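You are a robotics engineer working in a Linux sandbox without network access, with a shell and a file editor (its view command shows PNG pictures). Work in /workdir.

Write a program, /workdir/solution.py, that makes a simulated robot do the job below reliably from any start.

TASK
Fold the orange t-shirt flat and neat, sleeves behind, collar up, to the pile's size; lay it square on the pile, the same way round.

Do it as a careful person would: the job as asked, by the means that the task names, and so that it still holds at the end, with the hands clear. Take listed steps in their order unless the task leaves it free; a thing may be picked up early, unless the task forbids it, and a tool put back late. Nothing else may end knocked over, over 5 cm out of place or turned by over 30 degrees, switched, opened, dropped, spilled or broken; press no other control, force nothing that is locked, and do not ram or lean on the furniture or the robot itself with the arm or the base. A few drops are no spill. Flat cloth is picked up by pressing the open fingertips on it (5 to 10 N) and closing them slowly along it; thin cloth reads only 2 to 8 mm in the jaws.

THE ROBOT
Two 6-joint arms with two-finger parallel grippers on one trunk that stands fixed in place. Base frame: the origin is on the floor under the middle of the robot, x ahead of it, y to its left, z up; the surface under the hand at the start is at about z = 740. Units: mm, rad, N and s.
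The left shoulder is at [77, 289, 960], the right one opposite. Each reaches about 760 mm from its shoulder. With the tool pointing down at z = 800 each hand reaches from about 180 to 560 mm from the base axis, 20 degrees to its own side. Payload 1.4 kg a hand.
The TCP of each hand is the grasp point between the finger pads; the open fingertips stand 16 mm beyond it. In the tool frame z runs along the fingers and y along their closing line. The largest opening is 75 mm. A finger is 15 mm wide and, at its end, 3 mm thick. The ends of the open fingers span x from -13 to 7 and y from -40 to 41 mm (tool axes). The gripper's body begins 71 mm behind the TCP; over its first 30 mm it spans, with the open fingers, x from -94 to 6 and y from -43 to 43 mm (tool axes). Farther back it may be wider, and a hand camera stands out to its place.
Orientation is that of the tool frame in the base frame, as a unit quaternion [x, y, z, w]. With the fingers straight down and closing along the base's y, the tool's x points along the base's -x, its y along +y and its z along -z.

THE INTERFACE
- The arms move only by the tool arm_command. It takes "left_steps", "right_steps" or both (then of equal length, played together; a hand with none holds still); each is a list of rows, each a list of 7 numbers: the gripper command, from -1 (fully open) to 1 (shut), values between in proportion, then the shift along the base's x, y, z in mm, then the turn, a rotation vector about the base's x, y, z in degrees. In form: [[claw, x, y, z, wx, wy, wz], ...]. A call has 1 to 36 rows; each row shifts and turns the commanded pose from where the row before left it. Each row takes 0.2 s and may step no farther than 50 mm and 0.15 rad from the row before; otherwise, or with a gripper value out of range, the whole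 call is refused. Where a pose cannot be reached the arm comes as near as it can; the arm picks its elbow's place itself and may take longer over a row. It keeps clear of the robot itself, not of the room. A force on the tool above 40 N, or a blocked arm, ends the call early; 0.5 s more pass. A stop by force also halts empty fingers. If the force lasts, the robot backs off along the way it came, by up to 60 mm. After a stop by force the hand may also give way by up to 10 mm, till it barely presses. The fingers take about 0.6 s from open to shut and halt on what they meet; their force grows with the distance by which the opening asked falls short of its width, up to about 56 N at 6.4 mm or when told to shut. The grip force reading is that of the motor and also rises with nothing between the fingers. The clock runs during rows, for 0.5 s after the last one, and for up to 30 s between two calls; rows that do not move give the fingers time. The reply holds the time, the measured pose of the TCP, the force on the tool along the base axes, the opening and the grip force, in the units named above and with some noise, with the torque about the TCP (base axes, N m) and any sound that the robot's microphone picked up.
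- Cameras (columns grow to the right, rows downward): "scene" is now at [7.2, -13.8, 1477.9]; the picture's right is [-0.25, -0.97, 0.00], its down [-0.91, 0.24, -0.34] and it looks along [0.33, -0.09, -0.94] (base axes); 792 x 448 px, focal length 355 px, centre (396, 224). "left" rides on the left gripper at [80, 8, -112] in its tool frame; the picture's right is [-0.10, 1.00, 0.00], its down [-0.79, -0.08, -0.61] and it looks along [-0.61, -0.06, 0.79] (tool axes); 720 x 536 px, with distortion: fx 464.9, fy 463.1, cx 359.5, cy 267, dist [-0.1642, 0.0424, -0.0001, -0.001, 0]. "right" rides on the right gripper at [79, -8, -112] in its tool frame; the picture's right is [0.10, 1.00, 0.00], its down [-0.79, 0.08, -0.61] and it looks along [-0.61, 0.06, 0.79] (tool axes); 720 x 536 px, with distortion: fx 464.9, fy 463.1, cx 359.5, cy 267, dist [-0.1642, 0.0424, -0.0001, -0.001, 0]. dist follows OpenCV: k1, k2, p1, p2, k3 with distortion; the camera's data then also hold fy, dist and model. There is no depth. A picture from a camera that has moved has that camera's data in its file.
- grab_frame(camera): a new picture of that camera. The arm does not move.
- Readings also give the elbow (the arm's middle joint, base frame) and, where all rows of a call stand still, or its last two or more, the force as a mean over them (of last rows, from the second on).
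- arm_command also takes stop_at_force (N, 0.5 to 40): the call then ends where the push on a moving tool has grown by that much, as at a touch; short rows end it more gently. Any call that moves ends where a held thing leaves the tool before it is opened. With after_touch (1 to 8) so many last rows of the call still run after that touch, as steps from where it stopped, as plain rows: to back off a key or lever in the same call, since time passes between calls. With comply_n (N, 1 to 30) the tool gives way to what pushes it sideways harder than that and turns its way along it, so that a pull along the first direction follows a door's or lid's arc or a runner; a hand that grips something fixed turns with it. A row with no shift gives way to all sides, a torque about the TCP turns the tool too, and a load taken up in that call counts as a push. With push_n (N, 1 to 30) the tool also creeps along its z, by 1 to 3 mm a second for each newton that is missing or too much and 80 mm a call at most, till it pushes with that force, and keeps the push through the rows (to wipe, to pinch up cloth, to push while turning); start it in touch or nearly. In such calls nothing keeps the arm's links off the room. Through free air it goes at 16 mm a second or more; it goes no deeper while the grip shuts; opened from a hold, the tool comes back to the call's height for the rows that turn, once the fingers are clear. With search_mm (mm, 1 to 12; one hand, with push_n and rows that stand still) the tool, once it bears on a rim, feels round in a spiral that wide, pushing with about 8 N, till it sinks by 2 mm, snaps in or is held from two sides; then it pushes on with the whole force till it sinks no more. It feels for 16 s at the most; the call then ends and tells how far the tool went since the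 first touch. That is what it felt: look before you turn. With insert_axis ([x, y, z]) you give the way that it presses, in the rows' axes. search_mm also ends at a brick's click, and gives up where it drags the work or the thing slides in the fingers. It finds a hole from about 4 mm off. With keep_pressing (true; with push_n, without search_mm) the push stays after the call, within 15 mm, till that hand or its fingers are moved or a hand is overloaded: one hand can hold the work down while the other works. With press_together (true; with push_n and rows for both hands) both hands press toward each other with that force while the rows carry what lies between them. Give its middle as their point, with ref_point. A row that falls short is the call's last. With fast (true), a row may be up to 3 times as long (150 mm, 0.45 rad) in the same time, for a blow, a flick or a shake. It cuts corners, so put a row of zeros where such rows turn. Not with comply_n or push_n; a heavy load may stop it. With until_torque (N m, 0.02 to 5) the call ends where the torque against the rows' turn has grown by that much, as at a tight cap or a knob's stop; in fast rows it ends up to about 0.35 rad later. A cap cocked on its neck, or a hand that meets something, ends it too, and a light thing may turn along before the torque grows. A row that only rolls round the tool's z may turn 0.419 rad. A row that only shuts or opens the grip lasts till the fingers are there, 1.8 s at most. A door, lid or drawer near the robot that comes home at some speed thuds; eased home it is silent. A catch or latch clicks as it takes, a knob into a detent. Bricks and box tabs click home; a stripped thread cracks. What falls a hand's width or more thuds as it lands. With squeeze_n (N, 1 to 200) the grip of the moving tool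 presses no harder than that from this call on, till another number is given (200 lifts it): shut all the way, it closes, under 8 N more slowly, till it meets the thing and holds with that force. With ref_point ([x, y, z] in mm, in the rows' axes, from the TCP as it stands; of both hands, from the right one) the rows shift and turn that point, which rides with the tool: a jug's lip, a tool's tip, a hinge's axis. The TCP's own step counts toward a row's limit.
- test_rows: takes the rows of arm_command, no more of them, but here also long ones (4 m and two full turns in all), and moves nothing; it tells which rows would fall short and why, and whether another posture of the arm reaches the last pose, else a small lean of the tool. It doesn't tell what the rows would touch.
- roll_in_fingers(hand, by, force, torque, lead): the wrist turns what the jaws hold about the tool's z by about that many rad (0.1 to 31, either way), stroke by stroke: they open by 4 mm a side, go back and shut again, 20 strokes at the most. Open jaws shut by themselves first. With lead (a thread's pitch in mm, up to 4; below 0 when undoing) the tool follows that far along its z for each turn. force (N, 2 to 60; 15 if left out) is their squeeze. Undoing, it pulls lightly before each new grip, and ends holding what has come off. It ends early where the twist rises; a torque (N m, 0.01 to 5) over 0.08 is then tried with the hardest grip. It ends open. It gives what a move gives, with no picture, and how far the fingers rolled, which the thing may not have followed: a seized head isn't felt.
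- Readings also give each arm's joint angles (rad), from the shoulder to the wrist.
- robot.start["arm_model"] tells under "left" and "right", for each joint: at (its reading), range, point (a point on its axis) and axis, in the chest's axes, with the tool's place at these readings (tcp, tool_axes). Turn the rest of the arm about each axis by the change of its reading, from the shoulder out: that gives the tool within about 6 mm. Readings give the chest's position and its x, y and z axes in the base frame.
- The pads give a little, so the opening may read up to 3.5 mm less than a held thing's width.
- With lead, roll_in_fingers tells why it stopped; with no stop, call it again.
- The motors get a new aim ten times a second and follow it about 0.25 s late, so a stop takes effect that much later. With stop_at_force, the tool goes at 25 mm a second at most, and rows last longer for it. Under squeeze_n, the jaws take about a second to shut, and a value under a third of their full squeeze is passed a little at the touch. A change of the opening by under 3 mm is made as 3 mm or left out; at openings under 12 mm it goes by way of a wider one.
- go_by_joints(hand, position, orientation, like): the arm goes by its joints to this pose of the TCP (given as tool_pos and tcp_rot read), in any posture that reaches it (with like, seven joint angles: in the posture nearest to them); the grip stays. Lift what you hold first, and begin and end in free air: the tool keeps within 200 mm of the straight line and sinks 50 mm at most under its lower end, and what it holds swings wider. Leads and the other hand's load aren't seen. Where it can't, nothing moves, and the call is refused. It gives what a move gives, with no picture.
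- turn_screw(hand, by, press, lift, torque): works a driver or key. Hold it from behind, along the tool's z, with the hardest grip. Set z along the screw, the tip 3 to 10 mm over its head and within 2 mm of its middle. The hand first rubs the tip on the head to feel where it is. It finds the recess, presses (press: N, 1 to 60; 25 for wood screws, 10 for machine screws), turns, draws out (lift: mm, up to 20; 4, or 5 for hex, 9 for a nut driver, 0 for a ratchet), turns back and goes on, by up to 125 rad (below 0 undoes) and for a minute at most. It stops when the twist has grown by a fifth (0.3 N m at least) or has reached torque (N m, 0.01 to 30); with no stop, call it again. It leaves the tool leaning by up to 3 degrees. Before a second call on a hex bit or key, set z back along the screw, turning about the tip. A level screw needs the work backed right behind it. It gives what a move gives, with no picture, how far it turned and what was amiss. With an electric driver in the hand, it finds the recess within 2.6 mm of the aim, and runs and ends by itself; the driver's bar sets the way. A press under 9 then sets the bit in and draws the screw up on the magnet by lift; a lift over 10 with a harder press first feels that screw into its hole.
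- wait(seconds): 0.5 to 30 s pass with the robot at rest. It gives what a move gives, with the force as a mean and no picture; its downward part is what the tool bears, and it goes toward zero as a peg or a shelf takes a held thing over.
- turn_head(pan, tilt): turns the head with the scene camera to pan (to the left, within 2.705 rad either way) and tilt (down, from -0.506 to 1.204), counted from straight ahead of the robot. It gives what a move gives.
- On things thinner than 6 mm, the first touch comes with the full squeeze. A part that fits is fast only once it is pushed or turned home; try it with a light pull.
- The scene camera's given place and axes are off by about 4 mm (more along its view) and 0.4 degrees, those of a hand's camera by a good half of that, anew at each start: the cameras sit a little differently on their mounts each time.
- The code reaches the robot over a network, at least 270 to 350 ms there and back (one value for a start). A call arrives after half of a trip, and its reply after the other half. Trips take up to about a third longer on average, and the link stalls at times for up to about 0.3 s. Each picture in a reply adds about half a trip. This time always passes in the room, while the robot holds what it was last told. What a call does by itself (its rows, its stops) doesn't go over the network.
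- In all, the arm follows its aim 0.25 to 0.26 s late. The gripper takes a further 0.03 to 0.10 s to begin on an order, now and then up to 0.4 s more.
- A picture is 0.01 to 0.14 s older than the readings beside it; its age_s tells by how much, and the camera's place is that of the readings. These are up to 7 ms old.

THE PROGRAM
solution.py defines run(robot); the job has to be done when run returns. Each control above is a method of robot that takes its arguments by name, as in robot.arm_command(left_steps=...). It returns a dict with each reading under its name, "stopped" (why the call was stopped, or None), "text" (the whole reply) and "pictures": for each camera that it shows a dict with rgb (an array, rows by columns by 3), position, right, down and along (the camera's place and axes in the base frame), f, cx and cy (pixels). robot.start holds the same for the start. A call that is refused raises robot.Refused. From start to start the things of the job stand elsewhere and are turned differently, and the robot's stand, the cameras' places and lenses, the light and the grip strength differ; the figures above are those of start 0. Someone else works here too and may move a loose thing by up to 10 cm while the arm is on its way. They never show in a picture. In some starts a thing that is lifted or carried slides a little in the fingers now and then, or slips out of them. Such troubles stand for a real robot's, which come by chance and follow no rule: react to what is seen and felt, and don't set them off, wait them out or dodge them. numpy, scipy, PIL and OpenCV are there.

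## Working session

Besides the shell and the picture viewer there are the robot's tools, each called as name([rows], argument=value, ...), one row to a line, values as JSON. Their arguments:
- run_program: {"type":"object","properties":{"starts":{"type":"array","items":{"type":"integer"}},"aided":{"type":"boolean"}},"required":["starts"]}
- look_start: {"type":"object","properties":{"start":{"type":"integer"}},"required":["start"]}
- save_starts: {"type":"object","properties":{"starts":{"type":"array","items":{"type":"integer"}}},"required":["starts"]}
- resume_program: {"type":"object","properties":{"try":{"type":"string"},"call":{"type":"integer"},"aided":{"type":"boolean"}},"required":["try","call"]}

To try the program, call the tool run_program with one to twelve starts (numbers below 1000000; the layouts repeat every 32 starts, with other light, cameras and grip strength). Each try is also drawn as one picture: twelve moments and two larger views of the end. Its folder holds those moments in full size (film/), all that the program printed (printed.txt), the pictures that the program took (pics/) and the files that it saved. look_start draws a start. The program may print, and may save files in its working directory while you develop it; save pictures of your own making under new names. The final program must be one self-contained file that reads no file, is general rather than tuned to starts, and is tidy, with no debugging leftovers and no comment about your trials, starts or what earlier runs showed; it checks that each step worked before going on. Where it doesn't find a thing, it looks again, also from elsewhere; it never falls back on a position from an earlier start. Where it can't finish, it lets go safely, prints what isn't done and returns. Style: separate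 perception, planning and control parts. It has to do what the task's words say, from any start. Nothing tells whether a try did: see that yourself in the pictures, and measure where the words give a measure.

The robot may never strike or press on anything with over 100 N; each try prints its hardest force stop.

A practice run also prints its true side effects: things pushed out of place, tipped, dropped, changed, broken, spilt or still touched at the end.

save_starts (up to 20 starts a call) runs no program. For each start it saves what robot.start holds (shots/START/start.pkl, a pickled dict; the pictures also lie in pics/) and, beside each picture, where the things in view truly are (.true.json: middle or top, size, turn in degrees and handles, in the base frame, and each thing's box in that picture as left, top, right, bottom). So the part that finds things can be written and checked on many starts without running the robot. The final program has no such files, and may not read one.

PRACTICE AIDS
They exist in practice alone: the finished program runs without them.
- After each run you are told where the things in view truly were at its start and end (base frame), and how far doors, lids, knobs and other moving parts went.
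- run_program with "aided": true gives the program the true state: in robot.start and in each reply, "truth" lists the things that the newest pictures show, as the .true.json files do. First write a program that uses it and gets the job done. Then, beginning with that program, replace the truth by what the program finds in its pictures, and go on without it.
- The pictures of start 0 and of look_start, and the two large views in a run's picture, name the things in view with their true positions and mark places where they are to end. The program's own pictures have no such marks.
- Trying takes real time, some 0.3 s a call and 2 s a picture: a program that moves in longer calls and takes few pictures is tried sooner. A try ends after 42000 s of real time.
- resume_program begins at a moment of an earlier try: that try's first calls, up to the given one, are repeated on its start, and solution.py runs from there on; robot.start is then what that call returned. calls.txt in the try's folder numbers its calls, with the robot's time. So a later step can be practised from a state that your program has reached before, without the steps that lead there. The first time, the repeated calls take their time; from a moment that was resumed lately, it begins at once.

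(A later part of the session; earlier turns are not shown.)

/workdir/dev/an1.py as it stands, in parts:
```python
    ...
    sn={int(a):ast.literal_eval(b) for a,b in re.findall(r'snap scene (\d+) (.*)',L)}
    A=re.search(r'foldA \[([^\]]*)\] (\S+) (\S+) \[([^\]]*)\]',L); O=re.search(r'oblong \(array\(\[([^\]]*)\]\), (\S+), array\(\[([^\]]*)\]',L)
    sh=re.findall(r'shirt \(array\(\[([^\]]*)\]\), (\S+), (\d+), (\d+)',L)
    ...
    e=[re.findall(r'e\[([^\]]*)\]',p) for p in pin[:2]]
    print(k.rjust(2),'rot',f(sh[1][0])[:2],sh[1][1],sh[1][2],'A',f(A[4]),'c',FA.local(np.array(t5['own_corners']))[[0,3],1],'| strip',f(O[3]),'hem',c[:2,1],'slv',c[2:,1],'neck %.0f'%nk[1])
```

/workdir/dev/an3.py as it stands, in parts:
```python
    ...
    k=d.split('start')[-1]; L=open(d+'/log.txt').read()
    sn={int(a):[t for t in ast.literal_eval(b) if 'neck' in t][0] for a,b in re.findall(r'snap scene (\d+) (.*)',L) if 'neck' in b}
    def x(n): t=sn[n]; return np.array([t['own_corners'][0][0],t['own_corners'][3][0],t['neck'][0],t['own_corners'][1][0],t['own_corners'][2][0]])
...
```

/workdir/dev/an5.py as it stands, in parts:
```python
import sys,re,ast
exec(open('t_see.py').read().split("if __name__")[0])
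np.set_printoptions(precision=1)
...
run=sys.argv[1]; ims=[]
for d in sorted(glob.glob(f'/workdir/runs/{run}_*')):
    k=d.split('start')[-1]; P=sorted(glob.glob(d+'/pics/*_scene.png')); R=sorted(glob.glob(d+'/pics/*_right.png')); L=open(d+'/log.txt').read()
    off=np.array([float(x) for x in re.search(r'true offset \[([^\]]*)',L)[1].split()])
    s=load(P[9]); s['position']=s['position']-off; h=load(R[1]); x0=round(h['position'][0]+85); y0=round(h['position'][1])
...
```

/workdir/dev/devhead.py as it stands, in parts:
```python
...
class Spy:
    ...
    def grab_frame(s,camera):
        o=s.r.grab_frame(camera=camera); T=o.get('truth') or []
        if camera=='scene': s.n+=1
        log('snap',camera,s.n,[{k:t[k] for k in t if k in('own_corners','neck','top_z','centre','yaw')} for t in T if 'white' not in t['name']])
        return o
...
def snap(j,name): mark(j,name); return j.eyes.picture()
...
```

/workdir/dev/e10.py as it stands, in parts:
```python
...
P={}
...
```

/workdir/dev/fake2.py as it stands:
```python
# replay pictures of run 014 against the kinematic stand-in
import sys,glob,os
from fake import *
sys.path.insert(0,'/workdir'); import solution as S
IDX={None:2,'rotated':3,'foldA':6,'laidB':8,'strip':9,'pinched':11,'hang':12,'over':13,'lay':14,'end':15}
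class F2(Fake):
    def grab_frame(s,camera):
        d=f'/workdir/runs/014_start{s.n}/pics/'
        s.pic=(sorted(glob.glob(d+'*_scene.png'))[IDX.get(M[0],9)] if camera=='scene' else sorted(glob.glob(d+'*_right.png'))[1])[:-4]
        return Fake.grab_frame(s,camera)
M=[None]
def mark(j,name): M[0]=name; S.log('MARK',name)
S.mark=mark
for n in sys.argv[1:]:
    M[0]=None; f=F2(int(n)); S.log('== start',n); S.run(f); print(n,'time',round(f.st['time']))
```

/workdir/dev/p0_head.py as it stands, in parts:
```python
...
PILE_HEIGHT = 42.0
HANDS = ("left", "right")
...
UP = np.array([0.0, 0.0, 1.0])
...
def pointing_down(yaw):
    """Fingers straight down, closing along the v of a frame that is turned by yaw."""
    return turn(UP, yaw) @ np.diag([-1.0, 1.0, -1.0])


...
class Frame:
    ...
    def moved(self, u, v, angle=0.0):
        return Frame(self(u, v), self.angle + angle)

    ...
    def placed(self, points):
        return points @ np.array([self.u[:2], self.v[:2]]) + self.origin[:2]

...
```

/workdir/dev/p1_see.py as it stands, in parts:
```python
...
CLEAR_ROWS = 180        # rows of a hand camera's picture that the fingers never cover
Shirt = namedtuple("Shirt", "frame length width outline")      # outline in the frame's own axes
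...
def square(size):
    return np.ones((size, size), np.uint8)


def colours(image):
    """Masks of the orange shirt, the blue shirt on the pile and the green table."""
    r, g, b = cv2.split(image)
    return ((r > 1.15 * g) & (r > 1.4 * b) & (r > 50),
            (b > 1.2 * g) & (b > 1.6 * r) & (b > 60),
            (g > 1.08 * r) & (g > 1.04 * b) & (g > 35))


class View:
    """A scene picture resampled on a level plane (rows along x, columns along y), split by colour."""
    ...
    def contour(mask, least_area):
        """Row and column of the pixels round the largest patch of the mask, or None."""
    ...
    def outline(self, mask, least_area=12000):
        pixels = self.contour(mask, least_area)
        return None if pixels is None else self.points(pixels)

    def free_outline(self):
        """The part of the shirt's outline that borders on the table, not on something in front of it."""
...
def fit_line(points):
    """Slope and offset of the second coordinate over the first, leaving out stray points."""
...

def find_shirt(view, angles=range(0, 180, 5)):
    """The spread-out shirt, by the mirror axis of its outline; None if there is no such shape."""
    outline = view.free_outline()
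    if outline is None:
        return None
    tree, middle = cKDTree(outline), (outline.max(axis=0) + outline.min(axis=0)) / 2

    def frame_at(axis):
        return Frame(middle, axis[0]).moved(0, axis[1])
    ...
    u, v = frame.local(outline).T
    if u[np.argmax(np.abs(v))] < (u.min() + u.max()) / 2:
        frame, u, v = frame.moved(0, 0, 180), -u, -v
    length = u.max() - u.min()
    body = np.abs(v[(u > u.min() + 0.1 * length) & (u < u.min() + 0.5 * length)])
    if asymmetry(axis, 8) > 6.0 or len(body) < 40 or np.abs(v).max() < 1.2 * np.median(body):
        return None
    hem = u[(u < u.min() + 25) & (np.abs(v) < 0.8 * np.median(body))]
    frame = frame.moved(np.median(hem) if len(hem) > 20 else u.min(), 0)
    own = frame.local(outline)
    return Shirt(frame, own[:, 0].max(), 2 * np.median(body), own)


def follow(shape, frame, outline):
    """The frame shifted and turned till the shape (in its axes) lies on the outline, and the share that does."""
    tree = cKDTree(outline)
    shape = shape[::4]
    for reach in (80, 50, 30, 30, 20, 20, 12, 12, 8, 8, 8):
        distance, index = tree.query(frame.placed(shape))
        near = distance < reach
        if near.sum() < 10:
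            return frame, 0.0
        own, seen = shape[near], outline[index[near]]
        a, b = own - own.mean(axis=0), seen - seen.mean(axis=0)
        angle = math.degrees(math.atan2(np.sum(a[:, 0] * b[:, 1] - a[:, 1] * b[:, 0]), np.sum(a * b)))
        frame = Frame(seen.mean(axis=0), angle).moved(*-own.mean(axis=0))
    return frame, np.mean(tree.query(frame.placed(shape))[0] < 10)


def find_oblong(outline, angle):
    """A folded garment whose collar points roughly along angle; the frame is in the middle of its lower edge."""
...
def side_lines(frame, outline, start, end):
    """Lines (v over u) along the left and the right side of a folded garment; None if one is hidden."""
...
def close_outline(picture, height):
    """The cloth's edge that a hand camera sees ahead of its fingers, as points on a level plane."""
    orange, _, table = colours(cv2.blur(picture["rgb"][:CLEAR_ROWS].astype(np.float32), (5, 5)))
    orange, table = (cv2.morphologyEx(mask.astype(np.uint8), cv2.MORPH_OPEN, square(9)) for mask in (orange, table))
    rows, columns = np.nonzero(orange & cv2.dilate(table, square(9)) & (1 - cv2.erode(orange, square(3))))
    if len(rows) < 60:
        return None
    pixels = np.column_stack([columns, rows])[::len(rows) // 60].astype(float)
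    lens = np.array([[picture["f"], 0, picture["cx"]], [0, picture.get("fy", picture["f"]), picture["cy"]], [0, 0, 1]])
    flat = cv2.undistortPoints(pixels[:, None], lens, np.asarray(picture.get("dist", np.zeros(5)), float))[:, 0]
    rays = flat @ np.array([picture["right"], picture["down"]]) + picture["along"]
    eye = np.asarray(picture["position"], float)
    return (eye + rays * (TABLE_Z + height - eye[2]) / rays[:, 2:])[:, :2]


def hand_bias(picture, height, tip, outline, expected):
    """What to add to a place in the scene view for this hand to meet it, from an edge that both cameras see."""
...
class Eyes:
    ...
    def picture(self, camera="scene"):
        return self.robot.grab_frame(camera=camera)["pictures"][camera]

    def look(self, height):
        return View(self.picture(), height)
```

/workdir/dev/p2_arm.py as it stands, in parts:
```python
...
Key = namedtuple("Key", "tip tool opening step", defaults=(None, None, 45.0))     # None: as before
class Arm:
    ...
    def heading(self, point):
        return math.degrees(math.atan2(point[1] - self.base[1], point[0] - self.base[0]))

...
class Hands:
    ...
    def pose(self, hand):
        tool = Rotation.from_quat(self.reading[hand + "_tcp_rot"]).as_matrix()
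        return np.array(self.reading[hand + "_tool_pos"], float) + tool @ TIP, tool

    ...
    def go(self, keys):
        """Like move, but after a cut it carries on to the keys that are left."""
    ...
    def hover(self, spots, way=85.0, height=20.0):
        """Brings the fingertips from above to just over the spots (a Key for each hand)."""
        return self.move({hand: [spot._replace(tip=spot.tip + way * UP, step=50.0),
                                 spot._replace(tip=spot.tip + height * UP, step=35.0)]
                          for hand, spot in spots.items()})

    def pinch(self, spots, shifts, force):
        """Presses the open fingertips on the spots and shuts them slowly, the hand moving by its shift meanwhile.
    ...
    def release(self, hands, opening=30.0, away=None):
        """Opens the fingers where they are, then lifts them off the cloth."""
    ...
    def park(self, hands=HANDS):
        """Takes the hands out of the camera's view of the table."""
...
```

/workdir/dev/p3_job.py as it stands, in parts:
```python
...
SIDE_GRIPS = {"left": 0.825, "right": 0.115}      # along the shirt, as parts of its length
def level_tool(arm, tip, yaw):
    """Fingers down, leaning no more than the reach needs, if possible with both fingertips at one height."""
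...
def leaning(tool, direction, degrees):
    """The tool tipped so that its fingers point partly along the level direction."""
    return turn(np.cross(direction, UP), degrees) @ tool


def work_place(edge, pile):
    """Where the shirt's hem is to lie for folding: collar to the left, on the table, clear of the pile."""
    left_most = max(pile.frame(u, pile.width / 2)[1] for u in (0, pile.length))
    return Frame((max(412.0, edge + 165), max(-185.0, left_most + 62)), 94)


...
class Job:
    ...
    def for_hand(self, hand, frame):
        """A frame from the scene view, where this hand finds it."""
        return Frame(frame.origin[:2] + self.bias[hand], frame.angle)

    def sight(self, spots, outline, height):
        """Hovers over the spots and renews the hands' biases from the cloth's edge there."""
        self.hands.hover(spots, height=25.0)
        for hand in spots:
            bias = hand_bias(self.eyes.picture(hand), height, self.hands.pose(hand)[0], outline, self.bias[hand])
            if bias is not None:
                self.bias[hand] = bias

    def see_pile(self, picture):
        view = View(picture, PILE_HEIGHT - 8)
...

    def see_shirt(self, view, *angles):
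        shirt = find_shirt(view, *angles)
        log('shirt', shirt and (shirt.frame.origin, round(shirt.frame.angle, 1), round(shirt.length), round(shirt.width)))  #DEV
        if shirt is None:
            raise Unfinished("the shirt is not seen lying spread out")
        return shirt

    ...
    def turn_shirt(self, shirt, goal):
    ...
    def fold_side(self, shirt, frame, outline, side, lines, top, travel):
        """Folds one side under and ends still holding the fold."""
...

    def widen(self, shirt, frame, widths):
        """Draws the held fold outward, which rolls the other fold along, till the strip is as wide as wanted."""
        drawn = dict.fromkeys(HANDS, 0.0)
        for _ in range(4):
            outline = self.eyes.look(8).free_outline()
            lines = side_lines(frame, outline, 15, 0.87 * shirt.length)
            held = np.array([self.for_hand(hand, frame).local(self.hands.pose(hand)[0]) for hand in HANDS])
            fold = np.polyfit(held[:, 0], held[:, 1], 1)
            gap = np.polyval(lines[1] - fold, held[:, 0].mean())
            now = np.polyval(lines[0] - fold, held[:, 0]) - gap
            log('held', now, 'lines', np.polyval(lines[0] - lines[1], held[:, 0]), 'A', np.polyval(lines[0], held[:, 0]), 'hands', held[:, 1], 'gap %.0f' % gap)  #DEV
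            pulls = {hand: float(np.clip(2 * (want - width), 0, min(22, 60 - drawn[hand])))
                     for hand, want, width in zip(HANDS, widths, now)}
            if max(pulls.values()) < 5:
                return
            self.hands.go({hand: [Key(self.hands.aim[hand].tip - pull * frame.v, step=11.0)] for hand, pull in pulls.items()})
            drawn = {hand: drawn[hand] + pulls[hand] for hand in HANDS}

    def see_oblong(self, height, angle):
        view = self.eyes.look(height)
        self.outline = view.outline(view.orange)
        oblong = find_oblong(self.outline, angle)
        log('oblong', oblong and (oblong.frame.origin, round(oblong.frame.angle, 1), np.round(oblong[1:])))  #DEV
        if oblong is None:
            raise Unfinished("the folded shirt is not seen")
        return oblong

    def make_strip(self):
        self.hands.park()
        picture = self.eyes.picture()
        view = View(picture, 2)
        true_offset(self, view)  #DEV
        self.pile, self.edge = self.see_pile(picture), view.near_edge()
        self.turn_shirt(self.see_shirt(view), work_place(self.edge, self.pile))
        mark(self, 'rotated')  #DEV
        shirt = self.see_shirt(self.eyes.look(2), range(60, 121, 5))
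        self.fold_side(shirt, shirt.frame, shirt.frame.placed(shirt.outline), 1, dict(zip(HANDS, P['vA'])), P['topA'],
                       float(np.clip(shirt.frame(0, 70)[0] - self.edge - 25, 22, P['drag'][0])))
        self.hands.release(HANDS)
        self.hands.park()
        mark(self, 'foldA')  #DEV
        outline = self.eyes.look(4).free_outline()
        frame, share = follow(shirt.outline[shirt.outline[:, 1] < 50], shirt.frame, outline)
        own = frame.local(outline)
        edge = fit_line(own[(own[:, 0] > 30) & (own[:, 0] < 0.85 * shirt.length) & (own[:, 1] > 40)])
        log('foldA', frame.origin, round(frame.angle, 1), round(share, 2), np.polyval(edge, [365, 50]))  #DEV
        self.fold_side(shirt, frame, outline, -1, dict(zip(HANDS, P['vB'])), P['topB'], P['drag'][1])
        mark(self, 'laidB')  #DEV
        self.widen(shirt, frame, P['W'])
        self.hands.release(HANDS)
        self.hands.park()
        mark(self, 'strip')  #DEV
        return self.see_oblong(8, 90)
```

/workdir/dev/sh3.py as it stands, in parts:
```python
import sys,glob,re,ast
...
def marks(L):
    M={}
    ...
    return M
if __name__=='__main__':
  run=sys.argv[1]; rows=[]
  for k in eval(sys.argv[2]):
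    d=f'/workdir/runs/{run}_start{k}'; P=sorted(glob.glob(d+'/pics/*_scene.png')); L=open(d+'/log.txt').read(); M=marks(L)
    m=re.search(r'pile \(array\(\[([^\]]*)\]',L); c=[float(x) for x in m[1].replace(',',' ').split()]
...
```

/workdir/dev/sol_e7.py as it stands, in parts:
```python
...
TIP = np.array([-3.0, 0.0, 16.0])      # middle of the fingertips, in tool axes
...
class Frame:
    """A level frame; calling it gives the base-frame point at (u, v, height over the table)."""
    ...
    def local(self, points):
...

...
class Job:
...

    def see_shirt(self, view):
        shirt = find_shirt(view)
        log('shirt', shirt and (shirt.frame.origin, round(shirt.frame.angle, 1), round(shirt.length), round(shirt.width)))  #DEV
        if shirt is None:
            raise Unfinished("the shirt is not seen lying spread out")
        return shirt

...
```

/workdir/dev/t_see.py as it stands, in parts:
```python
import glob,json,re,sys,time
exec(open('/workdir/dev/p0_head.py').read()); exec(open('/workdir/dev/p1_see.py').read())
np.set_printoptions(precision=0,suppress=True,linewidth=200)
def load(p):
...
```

View /tmp/a.png

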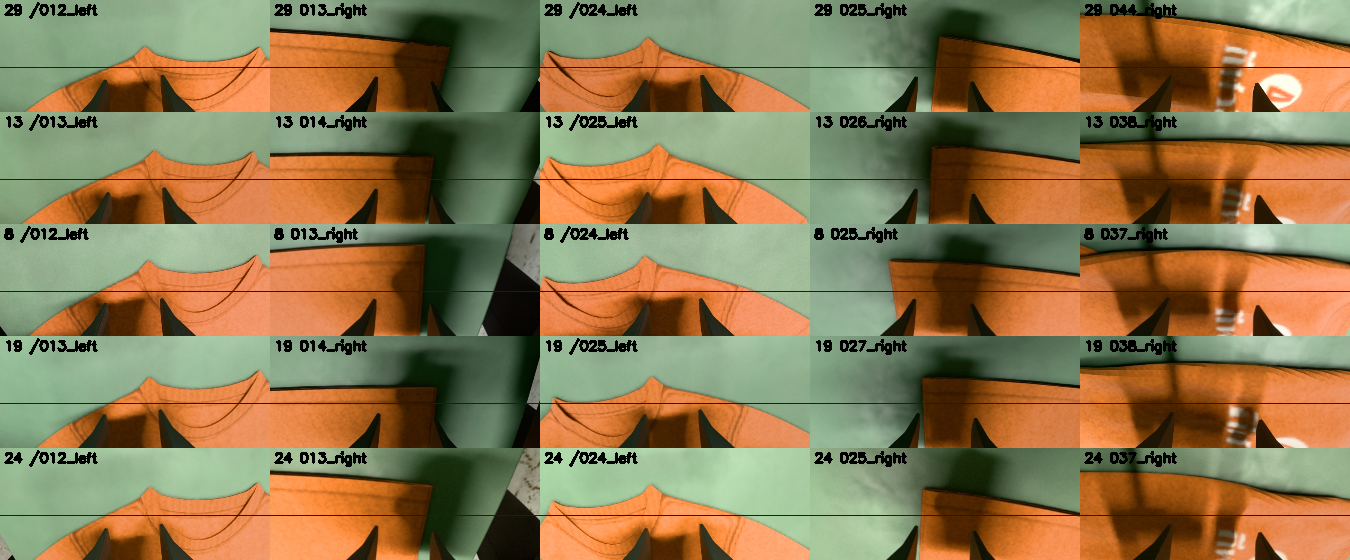

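```bash
cd /workdir/dev; python - <<'E'
s=open('p1_see.py').read()
a=s.index('    orange, _, table = colours(cv2.blur'); b=s.index('    lens = np.array')
s=s[:a]+'''    r, g, b = cv2.split(cv2.blur(picture["rgb"][:CLEAR_ROWS].astype(np.float32), (3, 3)))
    pixels = View.contour((r > 1.15 * g) & (r > 1.4 * b) & (r > 30), 8000)
    if pixels is None:
        return None
    printed = cv2.dilate(((r > 0.95 * g) & (b > 0.7 * r) & (r > 215)).astype(np.uint8), square(11))
    inside = (pixels > 2).all(axis=1) & (pixels < np.array(r.shape) - 3).all(axis=1)
    pixels = pixels[inside & (printed[pixels[:, 0], pixels[:, 1]] == 0)]
    if len(pixels) < 120:
        return None
    pixels = pixels[::len(pixels) // 60, ::-1].astype(float)
'''+s[b:]
open('p1_see.py','w').write(s)
E
cat > an6.py <<'E'
import sys,re,ast
exec(open('t_see.py').read().split("if __name__")[0])
from sh3 import marks
def log(*a): print(*a[1:],end=' | ')
run=sys.argv[1]
for d in sorted(glob.glob(f'/workdir/runs/{run}_*')):
    k=d.split('start')[-1]; L=open(d+'/log.txt').read(); M=marks(L); P=sorted(glob.glob(d+'/pics/*_scene.png'))
    if 'strip' not in M: continue
    Hs=sorted(glob.glob(d+'/pics/*_left.png')+glob.glob(d+'/pics/*_right.png'))[2:7]; print(k.rjust(2),end=' ')
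    for p,(m,z) in zip(Hs,[('rotated',3)]*2+[('foldA',3)]*2+[('strip',8)]):
        c=load(p); left='left' in p; A=np.array([c['right'],c['down'],c['along']]).T
        B=np.array([[-.1 if left else .1,1,0],[-.79,-.08 if left else .08,-.61],[-.61,-.06 if left else .06,.79]]).T
        tip=c['position']+A@np.linalg.inv(B)@(TIP-[80,8 if left else -8,-112])
        r=hand_bias(c,z,tip,View(load(P[M[m][0]]),z).free_outline(),np.zeros(2))
    print()
E
python an6.py 015; cat > an7.py <<'E'
import sys,re,ast
exec(open('t_see.py').read().split("if __name__")[0])
from sh3 import marks
run=sys.argv[1]; f=lambda s:np.array([float(x) for x in s.replace(',',' ').split()])
for d in sorted(glob.glob(f'/workdir/runs/{run}_*')):
    k=d.split('start')[-1]; L=open(d+'/log.txt').read(); M=marks(L); P=sorted(glob.glob(d+'/pics/*_scene.png'))
    if 'strip' not in M: continue
    sn={int(a):[t for t in ast.literal_eval(b) if 'neck' in t] for a,b in re.findall(r'snap scene (\d+) (.*)',L)}
    off=f(re.search(r'true offset \[([^\]]*)',L)[1]); v=View(load(P[M['strip'][0]]),8); o=find_oblong(v.outline(v.orange),90); F=Frame(o.frame.origin-off,o.frame.angle)
    t=sn[M['strip'][0]][0]; c=F.local(np.array(t['own_corners'])); A=re.search(r'foldA \[([^\]]*)\] (\S+) (\S+) \[([^\]]*)\]',L)
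    pl=ast.literal_eval(L.split('\n')[0])
    print(k.rjust(2),pl['vA'],pl['vB'],pl['topA'],pl['topB'],'A',f(A[4]),'strip',np.round(o[1:]),'hem',c[:2,1],'slvB',c[2],'slvA',c[3],'neck %.0f'%F.local(np.array(t['neck']))[1],'top',t['top_z'])
E
python an7.py 015
```

```text
 1 [-6. -3.  2.] 1.0 | [-9.  6.  1.] 1.0 | [-5. -3.  1.] 1.0 | [-6.  1.  1.] 1.0 | [-11. -22.   2.] 1.0 | 
13 [-2. -4.  0.] 0.97 | [-2.  5. -2.] 1.0 | [ 0. -2.  3.] 1.0 | [-5.  3. -3.] 1.0 | [-1. 22. -2.] 0.94 | 
19 [-3. -6. -2.] 1.0 | [-3. 14. -4.] 1.0 | [-0. -7. -1.] 1.0 | [ 5.  6. -5.] 1.0 | [-2.  2. -3.] 1.0 | 
22 [-3. -3. -0.] 1.0 | [ -2. -25.   3.] 1.0 | [-0. -3.  0.] 1.0 | [ -4. -19.   5.] 1.0 | [ -0. -16.   1.] 1.0 | 
24 [ 1. -5. -1.] 1.0 | [ 7. -3.  2.] 1.0 | [ 5. -3.  1.] 0.98 | [6. 1. 2.] 1.0 | [10.  4.  1.] 1.0 | 
25 [-1. 10. -4.] 0.97 | [ 6. -8.  1.] 1.0 | [ 0.  8. -3.] 1.0 | [ 3. -7. -0.] 1.0 | [  4. -12.  -1.] 1.0 | 
29 [-4. -9.  3.] 1.0 | [-13.   2.   3.] 1.0 | [ -5. -12.   4.] 1.0 | [-14.   1.   3.] 1.0 | [-5. 11.  3.] 1.0 | 
 3 [-4. -4. -1.] 1.0 | [-7. -4.  0.] 1.0 | [-3. -5. -1.] 1.0 | [ 0. -3.  1.] 1.0 | [ -0. -10.   2.] 1.0 | 
 4 [ 1. -7. -3.] 0.98 | [10. -4. -6.] 1.0 | [ 7. -7. -1.] 1.0 | [14. -7. -5.] 1.0 | [ 2. -3. -6.] 1.0 | 
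 6 [ 6.  0. -3.] 1.0 | [-1. 18.  4.] 1.0 | [ 8. -1. -2.] 1.0 | [ 5. 11.  3.] 1.0 | [7. 6. 5.] 1.0 | 
 8 [-1. -2. -0.] 1.0 | [  4. -10.  -2.] 1.0 | [ 2. -3.  0.] 1.0 | [ 7. -8. -2.] 1.0 | [ 2. -7. -3.] 1.0 | 
 1 (101, 87) (90, 75) (185, 135) (165, 120) A [92. 69.] strip [439. 179.   2.  10.] hem [ 18. -22.] slvB [349.  15.] slvA [349. -48.] neck -4 top 765.0
13 (101, 87) (94, 72) (205, 150) (180, 135) A [100.  96.] strip [440. 184.   5.  12.] hem [ 23. -10.] slvB [347.  24.] slvA [355. -27.] neck -11 top 764.0
19 (101, 87) (90, 75) (205, 150) (180, 135) A [95. 84.] strip [438. 176.   5.  13.] hem [14. -4.] slvB [347.  19.] slvA [348. -48.] neck -8 top 766.0
22 (101, 87) (90, 75) (185, 135) (165, 120) A [97. 84.] strip [436. 176.   5.   9.] hem [21. -8.] slvB [354.  -8.] slvA [355. -30.] neck -2 top 773.0
24 (101, 87) (90, 75) (205, 150) (205, 150) A [92. 88.] strip [440. 188.   0.   7.] hem [ 32. -26.] slvB [363.  50.] slvA [337. -48.] neck 1 top 765.0
25 (101, 87) (94, 72) (205, 150) (205, 150) A [102.  89.] strip [432. 180.   3.  11.] hem [ 25. -21.] slvB [341.  40.] slvA [350. -38.] neck -7 top 775.0
29 (101, 87) (90, 75) (205, 150) (205, 150) A [87. 74.] strip [443. 165.   2.  10.] hem [-18. -27.] slvB [351.  62.] slvA [352. -87.] neck 12 top 765.0
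 3 (101, 87) (90, 75) (185, 135) (165, 120) A [85. 78.] strip [436. 181.   3.  11.] hem [31. -6.] slvB [352.  26.] slvA [349. -35.] neck 7 top 765.0
 4 (101, 87) (90, 75) (205, 150) (180, 135) A [104.  86.] strip [439. 193.   2.  10.] hem [ 38. -36.] slvB [327.  10.] slvA [365.  -4.] neck -23 top 767.0
 6 (101, 87) (90, 75) (205, 150) (180, 135) A [91. 85.] strip [435. 174.   3.   8.] hem [ 29. -17.] slvB [342.  32.] slvA [352. -42.] neck 5 top 764.0
 8 (101, 87) (94, 78) (205, 150) (180, 135) A [ 95. 118.] strip [436. 201.  -2.  33.] hem [139. -40.] slvB [353.  38.] slvA [325. -31.] neck 3 top 766.0
```

```bash
cd /workdir/dev; python - <<'E'
s=open('p1_see.py').read()
s=s.replace('''    frame = frame.moved(np.median(hem) if len(hem) > 20 else u.min(), 0)
    own = frame.local(outline)
    return Shirt(frame, own[:, 0].max(), 2 * np.median(body), own)
''','''    frame = frame.moved(np.median(hem) if len(hem) > 20 else u.min(), 0)
    frame = through_collar(frame, outline, 2 * np.median(body), (1, -1))
    own = frame.local(outline)
    return Shirt(frame, own[:, 0].max(), 2 * np.median(body), own)
''')
s=s.replace('''def find_shirt(''','''def through_collar(frame, outline, width, sides):
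    """The frame set from the hem's middle (as the unfolded sides show it) through the middle of the collar."""
    own = frame.local(outline)
    u, v = own.T
    edges = [side * v[(u > 25) & (u < 110) & (np.abs(side * v - width / 2) < 25)] for side in sides]
    shifts = [side * (np.median(edge) - width / 2) for side, edge in zip(sides, edges) if len(edge) > 15]
    hem = np.array([65.0, np.mean(shifts) if shifts else 0.0])
    points = [own[(np.abs(side * v - 60) < 25) & (u > 0.8 * u.max())] for side in (1, -1)]
    if min(map(len, points)) < 10:
        return frame
    neck = np.mean([point[point[:, 0] > point[:, 0].max() - 5].mean(axis=0) for point in points], axis=0)
    slope = (neck[1] - hem[1]) / (neck[0] - hem[0])
    return frame.moved(0, hem[1] - slope * hem[0], math.degrees(math.atan(slope)))


def find_shirt(''')
open('p1_see.py','w').write(s)

s=open('p3_job.py').read()
s=s.replace('''    def sight(self, spots, outline, height):
        """Hovers over the spots and renews the hands' biases from the cloth's edge there."""''','''    def sight(self, spots, outline, height, across=None):
        """Hovers over the spots and renews the hands' biases from the cloth's edge (a straight one: across it)."""''')
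s=s.replace('''            if bias is not None:
                self.bias[hand] = bias
''','''            if bias is not None:
                change = bias - self.bias[hand]
                self.bias[hand] += change if across is None else across * (change @ across)
''')
a=s.index('    def widen'); b=s.index('    def see_oblong'); s=s[:a]+s[b:]
a=s.index('        self.turn_shirt(self.see_shirt(view)')
s=s[:a]+'''        shirt, goal = self.see_shirt(view), work_place(self.edge, self.pile)
        for _ in range(3):
            self.turn_shirt(shirt, goal)
            mark(self, 'rotated')  #DEV
            shirt = self.see_shirt(self.eyes.look(2), range(int(shirt.frame.angle) - 10, 121, 5))
            if abs(shirt.frame.angle - 90) < 12:
                break
        self.fold_side(shirt, shirt.frame, shirt.frame.placed(shirt.outline), 1, dict(zip(HANDS, P['vA'])), P['topA'],
                       float(np.clip(shirt.frame(0, 70)[0] - self.edge - 25, 22, P['drag'][0])))
        self.hands.release(HANDS)
        self.hands.park()
        mark(self, 'foldA')  #DEV
        outline = self.eyes.look(4).free_outline()
        frame, share = follow(shirt.outline[shirt.outline[:, 1] < 50], shirt.frame, outline)
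        frame = through_collar(frame, outline, shirt.width, (-1,))
        own = frame.local(outline)
        edge = fit_line(own[(own[:, 0] > 30) & (own[:, 0] < 0.85 * shirt.length) & (own[:, 1] > 40)])
        folded = np.polyval(edge, [SIDE_GRIPS[hand] * shirt.length for hand in HANDS])
        lines = np.clip(np.array(P['W']) - folded - [4, 8], [78, 68], [94, 84])
        log('foldA', frame.origin, round(frame.angle, 1), round(share, 2), folded, 'vB', lines)  #DEV
        self.fold_side(shirt, frame, outline, -1, dict(zip(HANDS, lines)), P['topB'], P['drag'][1])
        snap(self, 'laidB')  #DEV
        self.hands.release(HANDS)
        self.hands.park()
        mark(self, 'strip')  #DEV
        return self.see_oblong(8, 90)

'''
open('p3_job.py','w').write(s)
E
cat > e11.py <<'E'
def package_state(j,Q,pile):
    v=View(snap(j,'lay'),PILE_HEIGHT+14); o=v.outline(v.orange)
    own=Q.local(o); L=side_lines(Q,o,90,own[:,0].max()-45)
    if L is None: return own[:,0].max(),None
    mid=(L[0]+L[1])/2
    log('package far %.0f'%own[:,0].max(),'mid',np.polyval(mid,[0,229]),'W',np.polyval(L[0]-L[1],[100,190]))
    return own[:,0].max(),mid
def hang_to_pile(j,strip,pile):
    H=j.hands; h='right'; arm=j.arms[h]; top=PILE_HEIGHT; up=strip.length-P['lc']
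    F=j.for_hand(h,strip.frame); R=level_tool(arm,F(up,0,2),F.angle-90)
    j.sight({h:Key(F(up,strip.width/2-35,8),R,75.)},j.outline,8,F.v[:2])
    L=side_lines(strip.frame,j.outline,up-50,up+50); mid=np.polyval((L[0]+L[1])/2,up); log('half line W %.0f mid %.0f'%(np.polyval(L[0]-L[1],up),mid))
    F=j.for_hand(h,strip.frame).moved(0,mid+P['dv']); spot={h:Key(F(up,0,2),R,75.)}
    H.hover(spot,way=45.)
    for lift in P['lifts']+[None]:
        H.pinch(spot,{h:np.zeros(3)},P['fc']); v=View(snap(j,'pinched'),8); own=strip.frame.local(v.outline(v.orange,3000))
        u,v=F.local(H.pose(h)[0]); Lh=own[:,0].max()-u; log('got %.0f %.0f free %.0f'%(u-up,v,Lh))
        if lift is None: break
        t=F(up,0,lift); H.go({h:[Key(t,R,None,25.),Key(t+1.2*UP,R,40.),Key(t,R,75.),Key(t+1.2*UP,R,75.)]})
    j.eyes.robot.grab_frame(camera='right')
    H.go({h:[Key(F(u,v,40),R,None,25.),Key(F(u+P['fwd'],v,Lh+80),R,None,P['rise'])]}); snap(j,'hang')
    Q0=pile.frame.moved(pile.length/2-114.5,0); Q=j.for_hand(h,Q0)
    yaw=max(Q.angle-90,arm.heading(Q(0,0))-112); R=pointing_down(yaw); end=229-Lh; sf=P['foot']; log('yaw lack',yaw-Q.angle+90)
    def key(s,z,lean,st,v=0,opening=None):
        tip=Q(s,v,top+z); lean=min(lean,P['lean'],float(np.interp(tip[0],[193,215,260,330],[-22,0,0,45])))
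        return Key(tip,leaning(R,Q.u,lean),opening,st)
    keys=[key(sf+10,Lh+45,0,35.),key(sf,Lh-5,0,25.),key(sf-.45*Lh,.72*Lh,0,25.),key(sf-.8*Lh,.42*Lh,20,25.),key(end+20,32,38,22.)]
    H.go({h:keys[:1]}); snap(j,'over'); H.go({h:keys[1:]})
    far,_=package_state(j,Q0,pile); end=end+20-float(np.clip(far-226,8,40))
    H.go({h:[key(end,20,45,15.)]}); package_state(j,Q0,pile); w=P['wr']
    back=min(P['back'],Q(end,0)[0]-196)
    H.go({h:[key(end,22,45,15.,0,w),key(end,23.5,45,15.,0,w),key(end,25,45,15.,0,w),key(end-.6*back,48,45,15.),key(end-back,85,30,20.),key(end-back+25,140,0,40.)]})
    H.park([h]); snap(j,'end')
D=dict(topA=(205,150),topB=(195,145),vA=(97,86),W=(180,172),drag=(32,15),shift=20,spread=6,lc=218,wr=40.,fc=10,fwd=10,rise=35.,foot=285,dv=1,lifts=[12],lean=45,back=50)
VAR={29:dict(),
     24:dict(lifts=[35]),
     13:dict(lifts=[12,12]),
     6:dict(lifts=[35],foot=260),
     22:dict(lifts=[60]),
     11:dict(lifts=[12,12],foot=260),
     3:dict(lifts=[35],lean=0,wr=60.),
     4:dict(lifts=[60],foot=260),
     8:dict(lifts=[12],foot=260,lc=210),
     25:dict(lifts=[12],wr=60.),
     1:dict(lifts=[25,25]),
     19:dict(lifts=[35],wr=60.)}
HEM={29:(205,40),1:(254,120),25:(205,58),13:(207,-10),4:(193,27),6:(231,7),22:(220,104),24:(240,82),19:(172,2),11:(349,71),8:(266,-46),3:(306,91)}
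P={}
def pick(robot):
    t=next(t for t in robot.start['truth'] if 'orange' in t['name']); hem=np.mean(t['own_corners'][:2],0)[:2]
    P.update({**D,**VAR[min(HEM,key=lambda k:np.linalg.norm(hem-HEM[k]))]}); log(P)
def rest(j,strip): hang_to_pile(j,strip,j.pile)
def run(robot):
    pick(robot); j=Job(Spy(robot))
    try: rest(j,j.make_strip())
    except Unfinished as e: log('UNFINISHED',e); print('unfinished:',e)
E
cat p0_head.py p1_see.py p2_arm.py p3_job.py devhead.py e11.py > ../solution.py; python fake2.py 29 24 13 6 22 11 3 4 8 25 1 19 2>&1 | awk '!/unreachable/ || (++n%2==1)' | cut -c1-150 | head -50; grep -E "^(foldA|got|yaw|!!!)" log.txt | head -14
python - <<'E'
exec(open('t_see.py').read().split("if __name__")[0])
import ast
from sh3 import marks
f=lambda s:np.array([float(x) for x in s.replace(',',' ').split()])
for d in sorted(glob.glob('/workdir/runs/015_*')):
    L=open(d+'/log.txt').read(); P=sorted(glob.glob(d+'/pics/*_scene.png')); sn={int(a):[t for t in ast.literal_eval(b) if 'neck' in t] for a,b in re.findall(r'snap scene (\d+) (.*)',L)}
    off=f(re.search(r'true offset \[([^\]]*)',L)[1]); s=find_shirt(View(load(P[2]),2),range(30,121,5)); F=Frame(s.frame.origin-off,s.frame.angle); t=sn[2][0]
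    o=re.findall(r'shirt \(array\(\[([^\]]*)\]\), np.float64\((\S+)\)',L)[1]; G=Frame(f(o[0])-off,float(o[1]))
    print(d[-2:],'new',F.local(np.array(t['neck']))[1].round(),F.local(np.array(t['own_corners'][:2]))[:,1].mean().round(),'old',G.local(np.array(t['neck']))[1].round(),G.local(np.array(t['own_corners'][:2]))[:,1].mean().round())
E
```

```text
29 time 95
24 time 97
13 time 101
6 time 93
22 time 98
unfinished: the shirt is not seen lying spread out
11 time 18
3 time 101
4 time 100
8 time 97
25 time 96
1 time 104
19 time 97
foldA [ 395. -173.  740.] 87.6 1.0 [103.  88.] vB [78. 76.]
got 0 -0 free 194
got 0 -0 free 194
yaw lack 0.0
foldA [ 389. -178.  740.] 89.7 1.0 [85. 88.] vB [91. 76.]
got -0 0 free 208
got -0 0 free 208
yaw lack 0.0
foldA [ 374. -189.  740.] 83.6 1.0 [102.  84.] vB [78. 80.]
got 0 0 free 205
got 0 0 free 205
got 0 0 free 205
yaw lack 0.0
foldA [ 350. -196.  740.] 84.0 1.0 [88. 78.] vB [88. 84.]
t1 new -2.0 2.0 old -0.0 1.0
11 new 0.0 -8.0 old -1.0 -20.0
13 new -0.0 -0.0 old -5.0 1.0
19 new -0.0 0.0 old -3.0 0.0
22 new 2.0 1.0 old -2.0 2.0
24 new 1.0 1.0 old 0.0 0.0
25 new 4.0 1.0 old -1.0 2.0
29 new -5.0 -0.0 old -3.0 -1.0
t3 new 4.0 3.0 old 1.0 4.0
t4 new 0.0 0.0 old -14.0 3.0
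t6 new 5.0 5.0 old 4.0 5.0
t8 new 2.0 1.0 old 2.0 -3.0
```

```bash
cd /workdir/dev; python - <<'E'
s=open('p1_see.py').read()
a=s.index('def find_shirt('); b=s.index('def follow(')
s=s[:a]+'''def mirror_axes(outline):
    """Frames along the likeliest mirror axes of an outline, the best first."""
    tree, middle = cKDTree(outline), (outline.max(axis=0) + outline.min(axis=0)) / 2

    def frame_at(axis):
        return Frame(middle, axis[0]).moved(0, axis[1])

    def asymmetry(axis, cap=40):
        frame = frame_at(axis)
        return np.minimum(tree.query(frame.placed(frame.local(outline[::8]) * [1, -1]))[0], cap).mean()

    guesses = [min(((angle, shift) for angle in range(first, first + 45, 5) for shift in (-30, -10, 10, 30)),
                   key=asymmetry) for first in range(-25, 155, 45)]
    for axis in sorted(guesses, key=asymmetry):
        for cap in (30, 8):
            options = {"initial_simplex": np.array(axis) + [[0, 0], [cap / 8, 0], [0, cap / 2]], "xatol": 0.1}
            axis = minimize(asymmetry, axis, (cap,), "Nelder-Mead", options=options).x
        if asymmetry(axis, 8) < 6.0:
            yield frame_at(axis)


def find_shirt(view):
    """The spread-out shirt: a mirror-like outline with sleeves wider than its body. None if there is none."""
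    outline = view.free_outline()
    for frame in () if outline is None else mirror_axes(outline):
        u, v = frame.local(outline).T
        if u[np.argmax(np.abs(v))] < (u.min() + u.max()) / 2:
            frame, u, v = frame.moved(0, 0, 180), -u, -v
        length = u.max() - u.min()
        body = np.abs(v[(u > u.min() + 0.1 * length) & (u < u.min() + 0.5 * length)])
        if len(body) < 40 or np.abs(v).max() < 1.3 * np.median(body) or length < 2.2 * np.median(body):
            continue
        width = 2 * np.median(body)
        hem = u[(u < u.min() + 25) & (np.abs(v) < 0.4 * width)]
        frame = through_collar(frame.moved(np.median(hem) if len(hem) > 20 else u.min(), 0), outline, width, (1, -1))
        own = frame.local(outline)
        return Shirt(frame, own[:, 0].max(), width, own)
    return None


'''+s[b:]
open('p1_see.py','w').write(s)
s=open('p3_job.py').read()
s=s.replace('def see_shirt(self, view, *angles):\n        shirt = find_shirt(view, *angles)','def see_shirt(self, view):\n        shirt = find_shirt(view)').replace(', range(int(shirt.frame.angle) - 10, 121, 5))',')')
open('p3_job.py','w').write(s)
E
python - <<'E'
exec(open('/workdir/dev/t_see.py').read().split("if __name__")[0])
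for run,i in(('014',2),('014',3),('015',2)):
  print(run,i,end=': ')
  for d in sorted(glob.glob(f'/workdir/runs/{run}_*')):
    P=sorted(glob.glob(d+'/pics/*_scene.png')); t=time.time(); s=find_shirt(View(load(P[i]),2)); print(s and '%.0f/%.0f/%.0f'%(s.frame.angle,s.length,s.width),end=' ')
  print('%.2fs'%(time.time()-t))
E
cat p0_head.py p1_see.py p2_arm.py p3_job.py devhead.py e11.py > ../solution.py; python fake2.py 11 19
```

```text
014 2: -9/451/333 9/455/335 -1/450/334 1/429/333 -9/448/331 3/449/333 -9/446/331 2/456/335 -2/449/332 -2/449/333 3/441/328 -6/445/330 0.06s
014 3: 89/442/334 79/450/337 84/445/333 82/445/333 93/439/331 88/448/331 92/441/330 86/449/334 89/439/334 83/440/331 84/437/326 88/437/328 0.05s
015 2: 89/445/334 50/446/334 87/445/333 85/444/331 94/439/330 89/448/331 93/442/330 88/450/337 92/443/332 86/439/330 86/440/326 89/437/330 0.05s
11 time 102
19 time 97
```

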